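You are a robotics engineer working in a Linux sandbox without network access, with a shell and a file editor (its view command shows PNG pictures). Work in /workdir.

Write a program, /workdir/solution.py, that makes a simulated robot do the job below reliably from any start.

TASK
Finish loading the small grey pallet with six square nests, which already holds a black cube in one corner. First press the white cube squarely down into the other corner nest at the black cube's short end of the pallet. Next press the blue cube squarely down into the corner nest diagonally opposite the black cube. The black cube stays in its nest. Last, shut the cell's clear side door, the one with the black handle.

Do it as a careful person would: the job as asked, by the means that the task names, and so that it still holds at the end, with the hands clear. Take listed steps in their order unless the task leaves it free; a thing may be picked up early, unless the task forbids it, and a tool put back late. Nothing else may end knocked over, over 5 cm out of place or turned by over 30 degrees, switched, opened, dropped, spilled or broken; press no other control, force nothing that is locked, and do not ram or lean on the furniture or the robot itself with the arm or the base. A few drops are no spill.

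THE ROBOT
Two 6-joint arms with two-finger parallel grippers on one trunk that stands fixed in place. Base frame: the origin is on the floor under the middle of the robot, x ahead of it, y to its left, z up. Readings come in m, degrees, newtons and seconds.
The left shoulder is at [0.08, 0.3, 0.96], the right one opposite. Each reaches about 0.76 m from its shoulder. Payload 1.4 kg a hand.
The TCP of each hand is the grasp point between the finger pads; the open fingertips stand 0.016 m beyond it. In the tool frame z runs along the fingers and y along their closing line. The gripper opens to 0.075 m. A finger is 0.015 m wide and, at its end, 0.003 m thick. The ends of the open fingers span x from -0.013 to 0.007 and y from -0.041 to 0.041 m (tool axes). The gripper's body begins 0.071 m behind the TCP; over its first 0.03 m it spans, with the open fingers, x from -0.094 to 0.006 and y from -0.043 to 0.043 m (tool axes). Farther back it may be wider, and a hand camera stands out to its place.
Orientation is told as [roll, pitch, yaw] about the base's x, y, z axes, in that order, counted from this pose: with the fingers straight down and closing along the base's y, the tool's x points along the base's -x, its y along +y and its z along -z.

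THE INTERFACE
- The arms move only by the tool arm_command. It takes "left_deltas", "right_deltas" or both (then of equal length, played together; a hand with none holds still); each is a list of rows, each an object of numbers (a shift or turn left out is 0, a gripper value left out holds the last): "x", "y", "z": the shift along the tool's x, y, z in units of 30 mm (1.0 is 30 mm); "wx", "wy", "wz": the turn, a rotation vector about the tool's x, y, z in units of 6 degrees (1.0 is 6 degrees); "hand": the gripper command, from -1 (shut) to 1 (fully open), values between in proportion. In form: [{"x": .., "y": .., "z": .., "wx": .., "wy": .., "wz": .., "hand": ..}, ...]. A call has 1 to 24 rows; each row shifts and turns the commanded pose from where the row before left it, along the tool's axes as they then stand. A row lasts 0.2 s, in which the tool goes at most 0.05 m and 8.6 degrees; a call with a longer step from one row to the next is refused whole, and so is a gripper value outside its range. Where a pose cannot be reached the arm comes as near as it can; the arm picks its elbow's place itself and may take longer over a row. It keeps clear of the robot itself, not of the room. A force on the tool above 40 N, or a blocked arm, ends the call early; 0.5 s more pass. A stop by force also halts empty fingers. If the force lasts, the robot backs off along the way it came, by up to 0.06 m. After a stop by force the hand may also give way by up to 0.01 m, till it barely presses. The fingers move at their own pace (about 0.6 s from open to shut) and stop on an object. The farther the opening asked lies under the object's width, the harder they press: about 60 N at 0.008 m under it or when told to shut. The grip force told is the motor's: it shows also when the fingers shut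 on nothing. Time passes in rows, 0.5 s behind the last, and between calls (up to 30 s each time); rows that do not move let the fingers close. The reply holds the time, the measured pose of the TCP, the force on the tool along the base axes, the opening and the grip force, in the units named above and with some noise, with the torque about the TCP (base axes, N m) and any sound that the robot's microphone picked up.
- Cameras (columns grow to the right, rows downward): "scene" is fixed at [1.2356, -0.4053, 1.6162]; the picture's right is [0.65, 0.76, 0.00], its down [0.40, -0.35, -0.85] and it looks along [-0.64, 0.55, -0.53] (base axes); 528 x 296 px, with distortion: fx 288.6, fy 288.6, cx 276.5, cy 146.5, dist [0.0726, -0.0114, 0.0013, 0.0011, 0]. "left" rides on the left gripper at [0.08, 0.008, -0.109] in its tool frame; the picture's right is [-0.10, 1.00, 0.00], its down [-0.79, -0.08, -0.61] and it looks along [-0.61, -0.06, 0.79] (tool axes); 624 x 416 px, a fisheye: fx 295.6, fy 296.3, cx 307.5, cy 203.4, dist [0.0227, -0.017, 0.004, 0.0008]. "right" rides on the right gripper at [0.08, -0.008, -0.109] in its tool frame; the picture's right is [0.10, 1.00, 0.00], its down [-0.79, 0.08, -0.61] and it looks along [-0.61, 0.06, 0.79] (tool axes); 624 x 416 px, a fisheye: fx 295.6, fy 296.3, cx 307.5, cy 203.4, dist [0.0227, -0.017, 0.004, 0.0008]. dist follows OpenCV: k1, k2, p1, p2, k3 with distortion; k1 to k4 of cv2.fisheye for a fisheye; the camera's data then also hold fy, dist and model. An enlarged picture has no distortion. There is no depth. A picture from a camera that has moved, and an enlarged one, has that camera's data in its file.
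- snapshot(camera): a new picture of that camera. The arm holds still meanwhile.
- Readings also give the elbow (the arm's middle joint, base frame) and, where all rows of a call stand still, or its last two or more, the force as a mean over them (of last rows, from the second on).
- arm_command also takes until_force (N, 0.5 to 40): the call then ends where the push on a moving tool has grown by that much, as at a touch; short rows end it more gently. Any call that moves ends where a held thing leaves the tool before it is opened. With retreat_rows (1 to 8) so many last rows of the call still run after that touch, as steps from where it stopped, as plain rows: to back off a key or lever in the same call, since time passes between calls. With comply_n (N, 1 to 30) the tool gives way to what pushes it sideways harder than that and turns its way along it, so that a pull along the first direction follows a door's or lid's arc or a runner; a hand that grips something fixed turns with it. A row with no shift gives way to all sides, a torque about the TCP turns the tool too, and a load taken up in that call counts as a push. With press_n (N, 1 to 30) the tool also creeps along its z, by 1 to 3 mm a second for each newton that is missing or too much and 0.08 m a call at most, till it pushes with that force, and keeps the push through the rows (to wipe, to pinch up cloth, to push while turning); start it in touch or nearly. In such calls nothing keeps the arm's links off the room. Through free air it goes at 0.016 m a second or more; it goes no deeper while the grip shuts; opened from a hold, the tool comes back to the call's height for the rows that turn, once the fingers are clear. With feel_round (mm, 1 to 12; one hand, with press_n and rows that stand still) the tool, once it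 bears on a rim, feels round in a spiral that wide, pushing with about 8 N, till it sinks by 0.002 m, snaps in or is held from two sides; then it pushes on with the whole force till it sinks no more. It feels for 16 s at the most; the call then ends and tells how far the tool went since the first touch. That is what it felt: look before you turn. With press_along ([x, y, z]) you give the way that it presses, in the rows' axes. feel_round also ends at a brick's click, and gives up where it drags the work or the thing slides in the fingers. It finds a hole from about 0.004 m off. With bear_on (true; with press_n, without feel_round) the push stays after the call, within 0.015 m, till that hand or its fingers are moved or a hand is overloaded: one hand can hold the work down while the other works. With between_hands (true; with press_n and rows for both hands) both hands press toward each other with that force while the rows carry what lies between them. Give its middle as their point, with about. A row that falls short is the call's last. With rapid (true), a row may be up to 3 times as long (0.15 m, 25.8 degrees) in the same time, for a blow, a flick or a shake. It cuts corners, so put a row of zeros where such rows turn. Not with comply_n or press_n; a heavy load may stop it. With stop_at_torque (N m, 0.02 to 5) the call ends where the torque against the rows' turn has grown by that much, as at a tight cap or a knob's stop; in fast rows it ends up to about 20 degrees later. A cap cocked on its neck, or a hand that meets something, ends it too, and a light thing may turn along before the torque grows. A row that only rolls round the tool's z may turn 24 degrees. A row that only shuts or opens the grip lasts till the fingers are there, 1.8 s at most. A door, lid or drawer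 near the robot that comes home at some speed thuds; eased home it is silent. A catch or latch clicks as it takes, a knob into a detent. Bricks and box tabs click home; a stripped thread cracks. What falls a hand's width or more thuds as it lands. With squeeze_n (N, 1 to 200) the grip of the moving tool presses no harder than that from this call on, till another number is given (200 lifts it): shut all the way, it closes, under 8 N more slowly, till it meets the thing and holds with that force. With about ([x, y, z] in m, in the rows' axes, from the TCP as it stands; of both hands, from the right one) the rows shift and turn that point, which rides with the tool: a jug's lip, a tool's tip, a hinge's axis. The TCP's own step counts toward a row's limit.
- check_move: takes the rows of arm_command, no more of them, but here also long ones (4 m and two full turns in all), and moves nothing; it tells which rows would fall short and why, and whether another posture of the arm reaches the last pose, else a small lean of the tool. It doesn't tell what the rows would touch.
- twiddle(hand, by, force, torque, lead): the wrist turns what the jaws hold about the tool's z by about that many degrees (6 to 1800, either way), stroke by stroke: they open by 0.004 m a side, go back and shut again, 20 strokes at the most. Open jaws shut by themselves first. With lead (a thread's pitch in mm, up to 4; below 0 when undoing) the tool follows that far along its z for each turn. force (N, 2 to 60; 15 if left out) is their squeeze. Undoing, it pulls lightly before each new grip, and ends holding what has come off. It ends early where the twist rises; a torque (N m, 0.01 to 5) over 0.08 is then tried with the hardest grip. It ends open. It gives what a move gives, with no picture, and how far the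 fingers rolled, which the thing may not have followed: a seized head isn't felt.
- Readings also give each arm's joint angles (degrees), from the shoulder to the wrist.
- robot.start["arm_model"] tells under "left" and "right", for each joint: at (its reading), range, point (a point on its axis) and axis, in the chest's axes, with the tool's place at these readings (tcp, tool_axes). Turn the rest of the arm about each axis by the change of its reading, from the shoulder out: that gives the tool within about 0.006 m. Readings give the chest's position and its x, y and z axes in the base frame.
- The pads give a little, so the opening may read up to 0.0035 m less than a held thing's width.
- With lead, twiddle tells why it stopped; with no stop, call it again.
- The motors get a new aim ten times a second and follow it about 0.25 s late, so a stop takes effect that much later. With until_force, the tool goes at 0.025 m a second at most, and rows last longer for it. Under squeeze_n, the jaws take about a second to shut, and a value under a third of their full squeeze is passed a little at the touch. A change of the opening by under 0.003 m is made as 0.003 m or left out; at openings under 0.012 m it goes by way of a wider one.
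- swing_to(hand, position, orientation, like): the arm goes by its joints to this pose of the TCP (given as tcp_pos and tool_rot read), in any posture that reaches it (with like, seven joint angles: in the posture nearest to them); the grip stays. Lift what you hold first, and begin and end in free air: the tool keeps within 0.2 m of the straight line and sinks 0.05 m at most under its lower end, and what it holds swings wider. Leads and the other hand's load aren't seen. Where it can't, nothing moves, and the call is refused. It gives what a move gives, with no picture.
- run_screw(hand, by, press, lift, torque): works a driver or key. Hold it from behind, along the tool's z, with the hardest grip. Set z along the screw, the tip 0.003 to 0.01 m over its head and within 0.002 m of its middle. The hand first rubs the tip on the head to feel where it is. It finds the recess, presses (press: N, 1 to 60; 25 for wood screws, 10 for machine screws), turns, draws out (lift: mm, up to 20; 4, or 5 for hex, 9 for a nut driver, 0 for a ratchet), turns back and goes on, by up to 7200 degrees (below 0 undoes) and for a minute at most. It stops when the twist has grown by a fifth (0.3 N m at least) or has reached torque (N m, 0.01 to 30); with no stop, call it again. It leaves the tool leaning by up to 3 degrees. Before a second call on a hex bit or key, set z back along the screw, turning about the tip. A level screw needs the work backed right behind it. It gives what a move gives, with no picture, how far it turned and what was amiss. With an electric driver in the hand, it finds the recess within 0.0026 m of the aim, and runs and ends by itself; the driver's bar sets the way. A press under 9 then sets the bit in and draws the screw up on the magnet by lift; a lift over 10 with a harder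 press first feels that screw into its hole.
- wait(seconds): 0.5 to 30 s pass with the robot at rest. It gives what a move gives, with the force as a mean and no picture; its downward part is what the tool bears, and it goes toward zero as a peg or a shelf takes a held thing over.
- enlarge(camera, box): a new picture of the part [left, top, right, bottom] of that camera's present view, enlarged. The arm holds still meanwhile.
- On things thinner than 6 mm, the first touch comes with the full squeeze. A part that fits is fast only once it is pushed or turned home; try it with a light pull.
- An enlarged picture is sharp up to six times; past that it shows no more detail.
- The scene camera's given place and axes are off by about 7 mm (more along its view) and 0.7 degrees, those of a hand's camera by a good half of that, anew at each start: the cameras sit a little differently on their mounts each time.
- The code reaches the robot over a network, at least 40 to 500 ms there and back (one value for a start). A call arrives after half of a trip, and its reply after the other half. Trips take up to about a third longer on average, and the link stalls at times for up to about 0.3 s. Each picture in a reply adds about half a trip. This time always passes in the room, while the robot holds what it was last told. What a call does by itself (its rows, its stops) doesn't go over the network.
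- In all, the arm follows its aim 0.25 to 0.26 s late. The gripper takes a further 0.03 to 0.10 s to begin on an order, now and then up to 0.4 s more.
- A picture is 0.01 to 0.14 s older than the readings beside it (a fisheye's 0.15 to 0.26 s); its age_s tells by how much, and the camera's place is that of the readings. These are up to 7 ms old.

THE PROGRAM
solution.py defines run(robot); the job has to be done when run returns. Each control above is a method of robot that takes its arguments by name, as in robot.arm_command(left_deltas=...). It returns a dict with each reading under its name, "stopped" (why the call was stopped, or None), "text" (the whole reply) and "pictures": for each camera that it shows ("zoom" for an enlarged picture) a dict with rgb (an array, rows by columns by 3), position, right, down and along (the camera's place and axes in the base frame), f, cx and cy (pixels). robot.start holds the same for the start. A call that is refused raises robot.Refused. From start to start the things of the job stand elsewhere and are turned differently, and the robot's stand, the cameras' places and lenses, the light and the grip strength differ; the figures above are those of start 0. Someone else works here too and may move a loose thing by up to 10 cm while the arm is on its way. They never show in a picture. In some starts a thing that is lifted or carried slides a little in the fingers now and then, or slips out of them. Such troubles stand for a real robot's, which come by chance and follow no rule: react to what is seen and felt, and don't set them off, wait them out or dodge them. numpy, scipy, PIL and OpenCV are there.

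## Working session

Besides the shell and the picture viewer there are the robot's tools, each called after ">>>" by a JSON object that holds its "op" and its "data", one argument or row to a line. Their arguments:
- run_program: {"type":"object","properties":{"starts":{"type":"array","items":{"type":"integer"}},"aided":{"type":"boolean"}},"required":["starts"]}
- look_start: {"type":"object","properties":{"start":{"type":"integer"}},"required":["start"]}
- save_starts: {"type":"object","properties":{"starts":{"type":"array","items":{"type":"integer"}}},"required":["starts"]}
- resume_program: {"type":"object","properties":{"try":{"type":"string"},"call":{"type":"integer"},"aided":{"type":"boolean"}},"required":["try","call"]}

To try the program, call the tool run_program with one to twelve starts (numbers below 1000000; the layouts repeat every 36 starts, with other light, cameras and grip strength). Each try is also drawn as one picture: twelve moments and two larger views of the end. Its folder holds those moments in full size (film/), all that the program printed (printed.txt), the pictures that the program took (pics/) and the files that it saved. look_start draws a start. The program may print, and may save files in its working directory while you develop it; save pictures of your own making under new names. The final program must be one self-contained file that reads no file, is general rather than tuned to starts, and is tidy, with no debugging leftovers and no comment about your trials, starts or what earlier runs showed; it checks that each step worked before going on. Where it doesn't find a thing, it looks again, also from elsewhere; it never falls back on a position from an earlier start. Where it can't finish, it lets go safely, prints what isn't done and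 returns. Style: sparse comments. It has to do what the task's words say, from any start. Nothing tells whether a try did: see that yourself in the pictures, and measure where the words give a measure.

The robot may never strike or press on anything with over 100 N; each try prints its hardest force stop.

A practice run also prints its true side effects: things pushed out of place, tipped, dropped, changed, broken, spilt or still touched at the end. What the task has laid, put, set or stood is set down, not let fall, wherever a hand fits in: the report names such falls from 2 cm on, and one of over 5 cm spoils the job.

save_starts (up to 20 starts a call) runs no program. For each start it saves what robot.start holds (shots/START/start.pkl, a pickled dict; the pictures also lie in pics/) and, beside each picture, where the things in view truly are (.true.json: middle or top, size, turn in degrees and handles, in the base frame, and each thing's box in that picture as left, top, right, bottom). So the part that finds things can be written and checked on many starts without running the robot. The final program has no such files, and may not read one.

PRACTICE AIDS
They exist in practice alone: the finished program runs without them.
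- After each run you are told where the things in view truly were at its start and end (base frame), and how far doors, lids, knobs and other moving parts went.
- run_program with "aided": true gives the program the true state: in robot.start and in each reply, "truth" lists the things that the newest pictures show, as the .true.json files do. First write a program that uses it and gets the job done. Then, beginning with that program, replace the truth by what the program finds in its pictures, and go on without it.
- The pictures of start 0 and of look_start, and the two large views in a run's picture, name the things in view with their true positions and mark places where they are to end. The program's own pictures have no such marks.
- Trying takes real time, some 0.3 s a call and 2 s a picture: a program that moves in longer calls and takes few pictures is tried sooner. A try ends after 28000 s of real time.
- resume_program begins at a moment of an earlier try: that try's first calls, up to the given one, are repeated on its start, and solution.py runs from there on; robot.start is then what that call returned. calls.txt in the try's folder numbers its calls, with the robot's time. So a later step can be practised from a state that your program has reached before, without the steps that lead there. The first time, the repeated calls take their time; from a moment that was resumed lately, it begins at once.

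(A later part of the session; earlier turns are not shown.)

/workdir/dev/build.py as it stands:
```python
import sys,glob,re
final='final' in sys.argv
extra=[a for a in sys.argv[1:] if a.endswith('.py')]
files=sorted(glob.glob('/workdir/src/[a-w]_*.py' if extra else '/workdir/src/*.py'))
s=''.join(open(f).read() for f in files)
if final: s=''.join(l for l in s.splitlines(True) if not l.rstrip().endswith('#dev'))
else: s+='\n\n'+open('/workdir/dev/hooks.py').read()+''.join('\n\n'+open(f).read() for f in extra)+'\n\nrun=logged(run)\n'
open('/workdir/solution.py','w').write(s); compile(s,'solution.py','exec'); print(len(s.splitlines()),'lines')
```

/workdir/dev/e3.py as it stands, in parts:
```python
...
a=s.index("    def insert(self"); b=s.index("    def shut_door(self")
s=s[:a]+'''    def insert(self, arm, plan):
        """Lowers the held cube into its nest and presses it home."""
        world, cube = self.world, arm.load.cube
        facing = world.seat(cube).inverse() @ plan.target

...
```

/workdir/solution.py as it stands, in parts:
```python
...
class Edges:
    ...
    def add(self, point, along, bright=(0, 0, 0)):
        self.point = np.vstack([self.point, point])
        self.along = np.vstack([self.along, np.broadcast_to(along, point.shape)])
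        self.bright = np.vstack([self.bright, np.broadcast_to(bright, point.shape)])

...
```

>>> {"op": "run_program", "data": {
  "starts": [16,22,9,28]
}}

```text
start 16: the program ran to its end; ended at 385 s after 147 calls; force stops 0; side effects: none; picture: runs/039_start16/film.png
truly, at the start (base frame, m): cube middle [0.573, 0.192, 0.892], turned 172.0 degrees; pallet front left nest top [0.557, 0.064, 0.885], turned -45.0 degrees; cube middle [0.689, -0.089, 0.892], turned -81.0 degrees; pallet front right nest top [0.617, 0.004, 0.885], turned -45.0 degrees; clear guard door middle [0.797, 0.552, 1.258], turned to 12.0 degrees (shut 0.0, open 95.0); cube middle [0.587, 0.093, 0.897], turned -45.0 degrees; cube pallet middle [0.602, 0.049, 0.886], turned -45.0 degrees; pen middle [0.569, 0.068, 0.615], turned -49.0 degrees; wavy contour stand middle [0.794, 0.152, 1.019], turned -90.0 degrees; wavy rear clamp lever middle [0.795, 0.181, 0.894], turned to -0.0 degrees (shut 0.0, open 90.0); spiral contour stand middle [0.829, 0.258, 1.029], turned -90.0 degrees; spiral rear clamp lever middle [0.831, 0.287, 0.894], turned to -0.0 degrees (shut 0.0, open 90.0); wavy front clamp lever middle [0.795, 0.11, 0.894], turned to -0.0 degrees (shut 0.0, open 90.0); spiral front clamp lever middle [0.831, 0.216, 0.894], turned to -0.0 degrees (shut 0.0, open 90.0)
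truly, at the end (base frame, m): cube middle [0.559, 0.065, 0.897], turned 135.0 degrees; pallet front left nest top [0.558, 0.064, 0.885], turned -45.0 degrees; cube middle [0.619, 0.005, 0.897], turned -45.0 degrees; pallet front right nest top [0.618, 0.005, 0.885], turned -45.0 degrees; clear guard door middle [0.848, 0.489, 1.258], turned to -0.0 degrees (shut 0.0, open 95.0); cube middle [0.588, 0.094, 0.897], turned -45.0 degrees
truly, parts that move: clear guard door turns from 0 (shut) to 95 (open) degrees: 12 at the start, -0 to 12 on the way, -0 at the end; wavy rear clamp lever turns from 0 (shut) to 90 (open) degrees: -0 at the start, -0 to -0 on the way, -0 at the end; spiral rear clamp lever turns from 0 (shut) to 90 (open) degrees: -0 at the start, -0 to -0 on the way, -0 at the end; wavy front clamp lever turns from 0 (shut) to 90 (open) degrees: -0 at the start, -0 to -0 on the way, -0 at the end; spiral front clamp lever turns from 0 (shut) to 90 (open) degrees: -0 at the start, -0 to -0 on the way, -0 at the end; pen drawer slides from 0 (shut) to 400 (open) mm: 0 at the start, 0 to 0 on the way, 0 at the end; cube drawer slides from 0 (shut) to 400 (open) mm: 0 at the start, 0 to 0 on the way, 0 at the end; magazine front clamp lever turns from 0 (shut) to 90 (open) degrees: -0 at the start, -0 to -0 on the way, -0 at the end
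Setback: the white cube sits askew in the fingers
Done.

start 22: the program ran to its end; ended at 218 s after 107 calls; force stops 0; side effects: none; picture: runs/039_start22/film.png
truly, at the start (base frame, m): cube middle [0.542, 0.098, 0.892], turned -128.0 degrees; pallet front left nest top [0.616, -0.004, 0.885], turned -45.0 degrees; cube middle [0.74, -0.197, 0.892], turned -18.0 degrees; pallet front right nest top [0.675, -0.063, 0.885], turned -45.0 degrees; clear guard door middle [0.797, 0.481, 1.258], turned to 12.0 degrees (shut 0.0, open 95.0); cube pallet middle [0.66, -0.018, 0.886], turned -45.0 degrees; cube middle [0.646, 0.026, 0.897], turned -45.0 degrees; pen middle [0.569, -0.003, 0.615], turned -49.0 degrees; pen drawer middle [0.698, -0.106, 0.64], slid to 0.0 (shut 0.0, open 0.4)
truly, at the end (base frame, m): cube middle [0.618, -0.004, 0.897], turned -135.0 degrees; pallet front left nest top [0.616, -0.003, 0.885], turned -45.0 degrees; cube middle [0.677, -0.062, 0.897], turned 45.0 degrees; pallet front right nest top [0.676, -0.063, 0.885], turned -45.0 degrees; clear guard door middle [0.848, 0.418, 1.258], turned to -0.0 degrees (shut 0.0, open 95.0)
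truly, parts that move: clear guard door turns from 0 (shut) to 95 (open) degrees: 12 at the start, -0 to 12 on the way, -0 at the end; pen drawer slides from 0 (shut) to 400 (open) mm: 0 at the start, 0 to 0 on the way, 0 at the end; wavy front clamp lever turns from 0 (shut) to 90 (open) degrees: -0 at the start, -0 to -0 on the way, -0 at the end; wavy rear clamp lever turns from 0 (shut) to 90 (open) degrees: -0 at the start, -0 to -0 on the way, -0 at the end; spiral front clamp lever turns from 0 (shut) to 90 (open) degrees: -0 at the start, -0 to -0 on the way, -0 at the end; spiral rear clamp lever turns from 0 (shut) to 90 (open) degrees: -0 at the start, -0 to -0 on the way, -0 at the end; cube drawer slides from 0 (shut) to 400 (open) mm: 0 at the start, 0 to 0 on the way, 0 at the end
Done.

start 9: the program ran to its end; ended at 302 s after 142 calls; force stops 0; side effects: none; picture: runs/039_start9/film.png
truly, at the start (base frame, m): cube middle [0.628, -0.028, 0.892], turned -2.0 degrees; pallet front left nest top [0.646, -0.115, 0.885], turned -45.0 degrees; cube middle [0.75, -0.313, 0.892], turned -33.0 degrees; pallet front right nest top [0.706, -0.174, 0.885], turned -45.0 degrees; clear guard door middle [0.833, 0.375, 1.258], turned to 12.0 degrees (shut 0.0, open 95.0); cube pallet middle [0.691, -0.129, 0.886], turned -45.0 degrees; cube middle [0.676, -0.085, 0.897], turned -45.0 degrees; pen drawer middle [0.733, -0.212, 0.64], slid to 0.0 (shut 0.0, open 0.4)
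truly, at the end (base frame, m): cube middle [0.645, -0.101, 0.897], turned 26.0 degrees; pallet front left nest top [0.645, -0.101, 0.885], turned -63.0 degrees; cube middle [0.685, -0.176, 0.897], turned 27.0 degrees; pallet front right nest top [0.683, -0.176, 0.885], turned -63.0 degrees; clear guard door middle [0.883, 0.312, 1.258], turned to -0.0 degrees (shut 0.0, open 95.0)
truly, parts that move: clear guard door turns from 0 (shut) to 95 (open) degrees: 12 at the start, -0 to 12 on the way, -0 at the end; pen drawer slides from 0 (shut) to 400 (open) mm: 0 at the start, 0 to 0 on the way, 0 at the end; wavy front clamp lever turns from 0 (shut) to 90 (open) degrees: -0 at the start, -0 to -0 on the way, -0 at the end; wavy rear clamp lever turns from 0 (shut) to 90 (open) degrees: -0 at the start, -0 to -0 on the way, -0 at the end; spiral front clamp lever turns from 0 (shut) to 90 (open) degrees: -0 at the start, -0 to -0 on the way, -0 at the end; spiral rear clamp lever turns from 0 (shut) to 90 (open) degrees: -0 at the start, -0 to -0 on the way, -0 at the end; main switch turns from 0 (shut) to 90 (open) degrees: 90 at the start, 90 to 90 on the way, 90 at the end; cube drawer slides from 0 (shut) to 400 (open) mm: 0 at the start, 0 to 0 on the way, 0 at the end
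Done.

start 28: the program ran to its end; ended at 219 s after 105 calls; force stops 0; side effects: none; picture: runs/039_start28/film.png
truly, at the start (base frame, m): cube middle [0.612, 0.051, 0.892], turned 98.0 degrees; pallet front left nest top [0.557, -0.078, 0.885], turned -45.0 degrees; cube middle [0.66, -0.192, 0.892], turned 150.0 degrees; pallet front right nest top [0.617, -0.137, 0.885], turned -45.0 degrees; clear guard door middle [0.797, 0.41, 1.258], turned to 12.0 degrees (shut 0.0, open 95.0); cube pallet middle [0.602, -0.093, 0.886], turned -45.0 degrees; cube middle [0.587, -0.048, 0.897], turned -45.0 degrees; pen middle [0.569, -0.074, 0.615], turned -49.0 degrees; pen drawer middle [0.698, -0.177, 0.64], slid to 0.0 (shut 0.0, open 0.4); sticky notes middle [0.735, -0.24, 0.614], turned -40.0 degrees
truly, at the end (base frame, m): cube middle [0.558, -0.079, 0.897], turned 134.0 degrees; pallet front left nest top [0.557, -0.078, 0.885], turned -45.0 degrees; cube middle [0.618, -0.137, 0.897], turned -136.0 degrees; pallet front right nest top [0.617, -0.137, 0.885], turned -45.0 degrees; clear guard door middle [0.848, 0.347, 1.258], turned to -0.0 degrees (shut 0.0, open 95.0); cube pallet middle [0.602, -0.093, 0.886], turned -45.0 degrees
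truly, parts that move: clear guard door turns from 0 (shut) to 95 (open) degrees: 12 at the start, -0 to 12 on the way, -0 at the end; pen drawer slides from 0 (shut) to 400 (open) mm: 0 at the start, 0 to 0 on the way, 0 at the end; wavy front clamp lever turns from 0 (shut) to 90 (open) degrees: -0 at the start, -0 to -0 on the way, -0 at the end; wavy rear clamp lever turns from 0 (shut) to 90 (open) degrees: -0 at the start, -0 to -0 on the way, -0 at the end; spiral front clamp lever turns from 0 (shut) to 90 (open) degrees: -0 at the start, -0 to -0 on the way, -0 at the end; spiral rear clamp lever turns from 0 (shut) to 90 (open) degrees: -0 at the start, -0 to -0 on the way, -0 at the end; cube drawer slides from 0 (shut) to 400 (open) mm: 0 at the start, 0 to 0 on the way, 0 at the end
Done.
```

```bash
cd /workdir && for s in 9 28; do grep -v colour runs/039_start$s/notes.txt | cut -c1-170 | sed -n 3,24p; echo; done; python3 dev/s.py 039_start16 | cut -c1-260
```

```text
  [3] snapshot scene
  [4] enlarge scene
search pallet [0.95 0.63 0.61 0.71 0.64 0.52 0.61 0.41] [ 673.7 -108.4  878.9] 134.7752
TROUBLE injected shift
route 145.1 (0.048, 0, 0)
  [6] snapshot right
  lock 0.23 d [ -6.6 -18.3 -15.4] [-7.5  3.3 -2.7] spread 12.0 4
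    swing 0.10 d [ -7.1  -3.6 -11. ] [-0.9  4.8 -7. ] spread 12.0 4
    swing 0.26 d [-12.7 -14.6  -3.1] [-5.8  0.   3.8] spread 12.0 4
    swing 0.17 d [-12.5   4.1  -9.1] [ -1.    4.5 -10.5] spread 12.0 4
    swing 0.32 d [-12.9 -26.8  -3.8] [-5.  -0.5  6.7] spread 12.0 4
  [7] snapshot scene
  [8] enlarge scene
search pallet [0.22 0.15 0.19 0.19 0.15 0.13 0.19 0.2 ] [830.3 270.5 879. ] 44.7984
  [9] enlarge scene
search pallet [0.18 0.23 0.41 0.16 0.15 0.18 0.15 0.12] [ 673.5 -108.5  879.2] 134.8424
  [10] enlarge scene
search pallet [0.17 0.19 0.15 0.15 0.14 0.1  0.17 0.19] [615.5 106.4 880.2] 44.9588
  [11] enlarge scene
search pallet [0.19 0.27 0.2  0.38 0.16 0.16 0.18 0.51] [ 703.1 -108.6  879.3] 44.9921
  [12] enlarge scene
search pallet [0.16 0.19 0.15 0.17 0.13 0.12 0.19 0.14] [615.6 107.5 879.5] 43.2374

  [3] snapshot scene
  [4] enlarge scene
search pallet [0.86 0.59 0.52 0.6  0.56 0.47 0.45 0.33] [621.3 -89.9 876.3] 135.048
TROUBLE injected shift
route 144.9 (0.048, 0, 0)
  [6] snapshot right
  lock 0.13 d [  7.  -16.4  -1.5] [-3.8 -0.6 -6.9] spread 12.0 4
    swing 0.17 d [  3.6 -12.4  -0.7] [ -3.7  -1.  -10.2] spread 12.0 4
    swing 0.16 d [  0.8 -33.    3.3] [-9.3 -2.2 -3.8] spread 12.0 4
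    swing 0.15 d [-2.6 -5.1  1.6] [ -3.8  -0.6 -11.6] spread 12.0 4
    swing 0.23 d [ -2.5 -43.    5.6] [-9.  -3.2  0.1] spread 12.0 4
  [7] snapshot scene
  [8] enlarge scene
search pallet [0.86 0.6  0.53 0.56 0.59 0.47 0.47 0.34] [621.2 -89.9 876.3] 135.0606
  lock 0.89 d [13.1  2.7 10.6] [ 1.8 -2.3 -2.1] spread 12.0 4
    swing 0.90 d [12.3  4.2 10.4] [ 1.6 -2.5 -2.4] spread 12.0 4
    swing 0.89 d [13.8  1.1 10.8] [ 2.  -2.1 -1.8] spread 12.0 4
    swing 0.90 d [11.3  6.1 10.3] [ 1.4 -2.6 -2.8] spread 12.0 4
    swing 0.90 d [14.8 -0.6 11.2] [ 2.3 -1.9 -1.4] spread 12.0 4
black [0.3  0.82 0.   0.  ]
cell [0.   0.86 0.85 0.85 0.85 0.85 0.85 0.85 0.86] [595.4  77.7 880. ] -44.6793
  fit white 0.40 [-0.3  1.   0.2] [ 0.3 -0.5  3.6]

039_start16 locks 31 [0.79, 0.79, 0.84, 0.84] 
  !!injected scene 
  !!injected scene 
  white1.9fetchleft,1.6,53,7,-35,55 door(0.0,0.0) door(1.0,11.87)
  white1.9fetchleft,1.6,53,7,-35,55 2/13 1/3 1/0 e71.0 w33.4 |
  !!the white cube sits askew in the fingers 
  !!injected scene 
  white1.8rakeright,3.1,56 3/15 3/0 e66.0 raked(0.,0.,0.,-1.1)
  white1.8directright,3.8,51,7,0,46 2/13 2/4 1/0 e65.0 w23.9 | 3.8/23 3.2/14 1.4/10 1.6/13 0.6/12 0.6/2 e66.0 S[0.3,-0.8,0.4]
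  blue1.6rakeright,3.0,56 5/18 0/19 1/-0 e63.0 raked(0.,0.,0.,-0.0)
  blue1.6directright,3.6,55,7,0,46 2/16 2/-0 e65.0 w23.9 | 2.6/26 1.5/7 1.0/12 0.8/12 0.7/2 e61.0 S[-0.9,-1.,0.4] door(1.0,12.01)<click> push-1.0/9.3 door(1.0,0.070)
```

```bash
cd /workdir && cat src/a_geometry.py src/c_things.py
```

```text
"""Load the white and the blue cube into the pallet, then shut the guard door.

The things are found by fitting their edges to the pictures. Each picture of the pallet also tells
where the hand truly is, so all fine moves are made relative to what the hand's camera sees.
"""
import collections
import functools
import itertools

import cv2
import numpy as np
from scipy.ndimage import gaussian_filter1d
from scipy.spatial.transform import Rotation

EX, EY, EZ = np.eye(3)
TABLE = 0.88
CUBE, BEVEL, BORE = 0.025, 0.001, 0.0035
PALLET = np.array([0.130, 0.088, 0.012])
NEST, NEST_PITCH, NEST_FLOOR = 0.0274, 0.042, 0.005
OPEN = 0.075


def unit(v):
    v = np.asarray(v, float)
    return v / (np.linalg.norm(v, axis=-1, keepdims=True) + 1e-12)


def turn(rotvec):
    return Rotation.from_rotvec(rotvec).as_matrix()


def rot(axis, degrees):
    (x, y, z), angle = axis, np.radians(degrees)
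    K = np.array([[0, -z, y], [z, 0, -x], [-y, x, 0]])
    return np.eye(3) + np.sin(angle) * K + (1 - np.cos(angle)) * K @ K


def rotvec(R):
    return Rotation.from_matrix(R).as_rotvec()


def wrap(angle, period=360):
    return (angle + period / 2) % period - period / 2


def heading(v):
    return np.degrees(np.arctan2(v[1], v[0]))


class Pose:
    def __init__(self, p=(0, 0, 0), R=None):
        self.p = np.array(p, float)
        self.R = np.eye(3) if R is None else R

    def __matmul__(self, other):
        return Pose(self(other.p), self.R @ other.R)

    def __call__(self, points):
        return np.asarray(points) @ self.R.T + self.p

    def inverse(self):
        return Pose(-self.R.T @ self.p, self.R.T)

    def shifted(self, by):
        return Pose(self.p + by, self.R)

    def turned(self, R, about):
        return Pose(about + R @ (self.p - about), R @ self.R)

    def apart(self, other):
        """Distance in m and angle in degrees."""
        return np.linalg.norm(self.p - other.p), np.degrees(np.linalg.norm(rotvec(self.R.T @ other.R)))

    @property
    def yaw(self):
        return heading(self.R[:, 0])


def flat(p, yaw):
    return Pose(p, rot(EZ, yaw))


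def hand_axes(azimuth, lean, roll=0):
    """Fingers leaning away from the vertical toward the azimuth, closing level."""
    return rot(EZ, azimuth) @ rot(EY, -lean) @ np.diag([-1.0, 1.0, -1.0]) @ rot(EZ, roll)


class Box:
    def __init__(self, frame, low, high):
        low, high = np.array(low, float), np.array(high, float)
        self.to_local = (frame @ Pose((low + high) / 2)).inverse()
        self.half = (high - low) / 2

    def distance(self, points):
        d = np.abs(self.to_local(points)) - self.half
        return np.linalg.norm(np.maximum(d, 0), axis=-1) + np.minimum(d.max(axis=-1), 0)

    def hides(self, eye, points, grow=0.0):
        start = self.to_local(eye)
        way = self.to_local(points) - start + 1e-12
        a, b = (-self.half - grow - start) / way, (self.half + grow - start) / way
        enter, leave = np.minimum(a, b).max(axis=-1), np.maximum(a, b).min(axis=-1)
        return (enter < leave) & (enter < 1) & (leave > 0)


# ---------------------------------------------------------------- the things

CUBE_SKIN = np.array([p for p in itertools.product((-0.5, 0, 0.5), repeat=3) if any(p)]) * CUBE
CUBE_FOOT = np.array(list(itertools.product((-0.5, 0.5), (-0.5, 0.5), [-0.5]))) * CUBE


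class Cube:
    enough, halo, bore_points = 30, 0.001, 10
    faces = [side * axis for axis in np.eye(3) for side in (1, -1)]

    def __init__(self, name, pose=None):
        self.name, self.pose = name, pose

    def boxes(self):
        return [Box(self.pose, [-CUBE / 2] * 3, [CUBE / 2] * 3)]

    screens = boxes

    def top(self):
        out = Edges()
        for n in (EX, -EX, EY, -EY):
            middle, way = (n + EZ) * CUBE / 2, np.cross(EZ, n) * 0.011
            out.line(middle - way, middle + way, 7, -n * (self.name == 'white'))
        self.add_bore(out, EZ)
        return out

    def add_bore(self, edges, n):
        angle, a = np.linspace(0, 2 * np.pi, self.bore_points, endpoint=False)[:, None], np.roll(n, 1)
        radial = np.cos(angle) * a + np.sin(angle) * np.cross(n, a)
        edges.add(n * CUBE / 2 + BORE * radial, np.cross(n, radial), radial)

    def has_colour(self, view, others):
        """Whether the faces turned to the camera look like this cube's."""
        eye, spots = self.pose.inverse()(view.pose.p), []
        for n in (n for n in self.faces if unit(eye - n * CUBE / 2) @ n > 0.2):
            a = np.roll(n, 1)
            spots += [n * CUBE / 2 + i * a + j * np.cross(n, a) for i in (-0.007, 0.007) for j in (-0.007, 0.007)]
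        spots = self.pose(np.array(spots))
        colour = view.colour(spots[unhidden(view, spots, [t for t in others if t is not self])])
        if colour is None:
            return False
        red, green, blue = colour / view.white
        note('    colour', self.name, np.round([red, green, blue], 2))  #dev
        if blue > 1.3 * red + 0.02 and blue > 1.1 * green:
            return self.name == 'blue'
        return {'white': green > 0.4, 'black': green < 0.52, 'blue': False}[self.name]

    def edges(self, eye):
        out, dark = Edges(), self.name != 'white'
        facing = [unit(eye - n * CUBE / 2) @ n for n in self.faces]
        for (n, fn), (m, fm) in itertools.combinations(zip(self.faces, facing), 2):
            if n @ m != 0 or max(fn, fm) < 0.05:
                continue
            way, middle = np.cross(n, m), (n + m) * (CUBE / 2 - BEVEL)
            across = np.cross(way, unit(eye - middle))
            outward = unit(n + m) if min(fn, fm) > 0 else unit(across) * np.sign(across @ (n + m))
            if min(fn, fm) <= 0 or abs(self.pose.R[2] @ (n - m)) > 0.6:
                middle = middle + BEVEL * outward
                out.line(middle - 0.0105 * way, middle + 0.0105 * way, int(8.5 * np.linalg.norm(across)),
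                         outward * (dark and min(fn, fm) <= 0))
        return self.bores(eye, out)

    def bores(self, eye, out):
        for n in self.faces:
            if unit(eye - n * CUBE / 2) @ n > 0.3:
                self.add_bore(out, n)
        return out


class Bores(Cube):
    """Only the holes in a cube's faces, which nothing behind the cube can mimic."""
    enough, bore_points = 12, 18

    def edges(self, eye):
        return self.bores(eye, Edges())


class Pallet:
    enough, halo = 80, -0.0005
    nests = [np.array([a * NEST_PITCH, b * NEST_PITCH, 0]) for a in (-1, 0, 1) for b in (-0.5, 0.5)]

    def __init__(self, pose=None):
        self.pose = pose

    def boxes(self):
        return [Box(self.pose, PALLET * [-0.5, -0.5, 0], PALLET * [0.5, 0.5, 1])]

    screens = boxes

    @classmethod
    def rims(cls, count):
        out = Edges()
        for nest, n in itertools.product(cls.nests, (EX, -EX, EY, -EY)):
            middle, way = nest + n * NEST / 2 + PALLET * EZ, np.cross(EZ, n) * 0.011
            out.line(middle - way, middle + way, count, n)
        return out

    def edges(self, eye):
        out = self.rims(5)
        for n in (EX, -EX, EY, -EY):
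            way = np.cross(EZ, n) * (PALLET / 2 - 0.006)
            foot, count = n * PALLET / 2, int(np.linalg.norm(way) / 0.0035)
            facing = unit(eye - foot) @ n
            if abs(facing - 0.06) > 0.06:
                out.line(foot + PALLET * EZ - way, foot + PALLET * EZ + way, count, -n * (facing > 0))
            if facing > 0.12:
                out.line(foot - way, foot + way, count // 2, n)
        return out

    def seat(self, corner):
        """The pose of a cube that is home in a corner nest, given by its two signs."""
        return self.pose @ Pose([corner[0] * NEST_PITCH, corner[1] * NEST_PITCH / 2, NEST_FLOOR + CUBE / 2])


class Cell:
    """The bench and its guard, from the foot of the door post: x along the front, y into the cell."""
    enough, halo = 50, 0.002
    LEFT, FRONT, SEAM, POST = -0.0247, -0.271, 0.0278, (-0.015, 0.015, 0.030)

    def __init__(self, pose=None):
        self.pose = pose

    def screens(self):
        return [Box(self.pose, (self.POST[0], 0, 0), (*self.POST[1:], 0.9))]

    def boxes(self):
        return self.screens() + [Box(self.pose, (self.LEFT, self.FRONT, -0.8), (1, 0.8, 0)),
                                 Box(self.pose, (0.07, 0.055, 0), (1, 0.8, 0.35)),
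                                 Box(self.pose, (-0.02, -0.04, 0.26), (0.05, 0.03, 0.38))]

    def margin(self, point):
        """How far a point lies within the bench's edges."""
        x, y, _ = self.pose.inverse()(point)
        return min(x - self.LEFT, y - self.FRONT)

    @classmethod
    def outline(cls):
        out = Edges()
        out.line((cls.LEFT, -0.24, 0), (cls.LEFT, -0.02, 0), 40)
        out.line((0.03, cls.SEAM, 0), (0.30, cls.SEAM, 0), 40)
        out.line((0.0, cls.FRONT, 0), (0.25, cls.FRONT, 0), 16)
        return out

    def edges(self, eye):
        out = self.outline()
        corners = np.array([(x, y, 0) for x in self.POST[:2] for y in (0, self.POST[2])])
        bearing = wrap(np.array([heading(c - eye) for c in corners]) - heading(-eye))
        for corner in corners[[bearing.argmin(), bearing.argmax()]]:
            out.line(corner + 0.01 * EZ, corner + 0.22 * EZ, 25)
        return out


class Door:
    """The side door, from its hinge: it lies along -y and shuts toward +x."""
    enough, halo = 25, 0.002
    HINGE, WIDTH, BAR, BAR_RADIUS = (0, 0.770, 0), 0.735, np.array([-0.043, -0.692, 0.32]), 0.0065

    def __init__(self, cell, angle):
        self.cell, self.pose = cell, cell.pose @ flat(self.HINGE, -angle)

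    @property
    def angle(self):
        return wrap(self.cell.pose.yaw - self.pose.yaw)

    def bar(self, count):
        return self.pose(self.BAR + np.linspace(-0.055, 0.055, count)[:, None] * EZ)

    def screens(self):
        return [Box(self.pose, (-0.007, -self.WIDTH, -0.03), (0.007, 0.02 - self.WIDTH, 0.8))]

    def boxes(self):
        return [Box(self.pose, (-0.007, -self.WIDTH, -0.03), (0.007, 0, 0.8)),
                Box(self.pose, self.BAR - [0.008, 0.008, 0.075], self.BAR + [0.04, 0.008, 0.075])]

    def edges(self, eye):
        out = Edges()
        bars = [(self.BAR - 0.052 * EZ, self.BAR + 0.052 * EZ, 18)]
        bars += [(self.BAR + [0.014, 0, z], self.BAR + [0.032, 0, z], 4) for z in (-0.065, 0.065)]
        for (a, b, count), side in itertools.product(bars, (1, -1)):
            outward = side * unit(np.cross(b - a, eye - a))
            out.line(a + self.BAR_RADIUS * outward, b + self.BAR_RADIUS * outward, count, outward)
        return out


class Fingers:
    """The outline that the fingers show to the hand's camera."""
    enough, halo = 50, 0
    inner = np.array([(-0.0100, 0.014), (-0.0173, 0.006), (-0.0266, -0.008), (-0.0439, -0.034)])
    outer = np.array([(0.0023, 0.014), (0.0067, -0.0115), (0.0114, -0.022), (0.0217, -0.047)])
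    face, tip = 0.0065, 0.0158
    # along the finger, its far edge, its thickness
    sections = np.array([(0.0165, -0.009, 0.0028), (0.006, -0.0178, 0.004), (-0.0115, -0.0295, 0.007),
                         (-0.025, -0.0385, 0.013), (-0.04, -0.049, 0.0195), (-0.054, -0.07, 0.025),
                         (-0.066, -0.095, 0.025)])

    def __init__(self, pose, width):
        self.pose, self.width = pose, width

    def screens(self):
        return []

    def edges(self, eye):
        out, half = Edges(), self.width / 2
        for side in (1, -1):
            inner = [(x, side * half, z) for x, z in self.inner]
            outer = [(self.face, side * (half + t), z) for t, z in self.outer]
            for line, bright in ((inner, -side * EY), (outer, side * EY)):
                for a, b in zip(line, line[1:]):
                    out.line(a, b, int(np.linalg.norm(np.subtract(a, b)) / 0.003), bright)
            out.line(*([self.face, side * (half + y), self.tip] for y in (0.0007, 0.0023)), 2, EZ)
        return out

    def mask(self, view):
        """Marks the fingers and the gripper's body as hidden."""
        parts = [[(x, side * (self.width / 2 + y), z) for z, back, t in pair for x in (back, 0.007) for y in (0, t)]
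                 for pair in zip(self.sections, self.sections[1:]) for side in (1, -1)]
        parts += [list(itertools.product((-0.094, 0.007), (y, y + 0.02), (-0.060, -0.105)))
                  for y in np.arange(-0.05, 0.04, 0.02)]
        for part in parts:
            uv = np.clip(view.project(self.pose(np.array(part))), -9000, 9000)
            cv2.fillConvexPoly(view.hidden, cv2.convexHull(np.round(uv).astype(np.int32)), 1)
        grow = 2 * int(1.5 + 0.0004 * view.scale(self.pose.p)) + 1
        view.hidden = cv2.dilate(view.hidden, np.ones((grow, grow), np.uint8))
```

```bash
cd /workdir && python3 dev/build.py final && grep -nE "note\(|#dev|LOG|NOTES|mm\(|deg\(|open\(|pickle|truth" solution.py; awk 'length>120{print FILENAME": "FNR": "length}' solution.py; python3 -m pyflakes solution.py 2>&1 | head; python3 - <<'EOF'
import ast,re
src=open('/workdir/solution.py').read(); t=ast.parse(src)
names=set()
for n in ast.walk(t):
    if isinstance(n,(ast.FunctionDef,ast.ClassDef)): names.add(n.name)
    if isinstance(n,ast.Attribute) and isinstance(n.ctx,ast.Store): names.add(n.attr)
    if isinstance(n,ast.Name) and isinstance(n.ctx,ast.Store): names.add(n.id)
print([x for x in sorted(names) if len(re.findall(r'\b'+x+r'\b',src))<2])
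for f in ast.walk(t):
    if isinstance(f,ast.FunctionDef):
        st={n.id for n in ast.walk(f) if isinstance(n,ast.Name) and isinstance(n.ctx,ast.Store)}|{a.arg for a in f.args.args}
        ld={n.id for n in ast.walk(f) if isinstance(n,ast.Name) and isinstance(n.ctx,ast.Load)}
        u=st-ld-{'_','self','cls'}
        if u: print(f.name,u)
EOF
grep -n "#" solution.py
```

```text
1762 lines
python3.13: No module named pyflakes
['__call__', '__matmul__', 'run']
edges {'eye'}
106:# ---------------------------------------------------------------- pictures and edge fitting
369:# ---------------------------------------------------------------- the things
558:    # along the finger, its far edge, its thickness
593:# ---------------------------------------------------------------- the arms
840:# ---------------------------------------------------------------- keeping track of the things
1149:# ---------------------------------------------------------------- planning
1236:# grip and grasp are the hand's pose as seen from the cube: once it is held, and as it stands before
1240:# for the right hand: how far short of the pallet, height over the shoulder, veer and lean
1427:# ---------------------------------------------------------------- the job
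```

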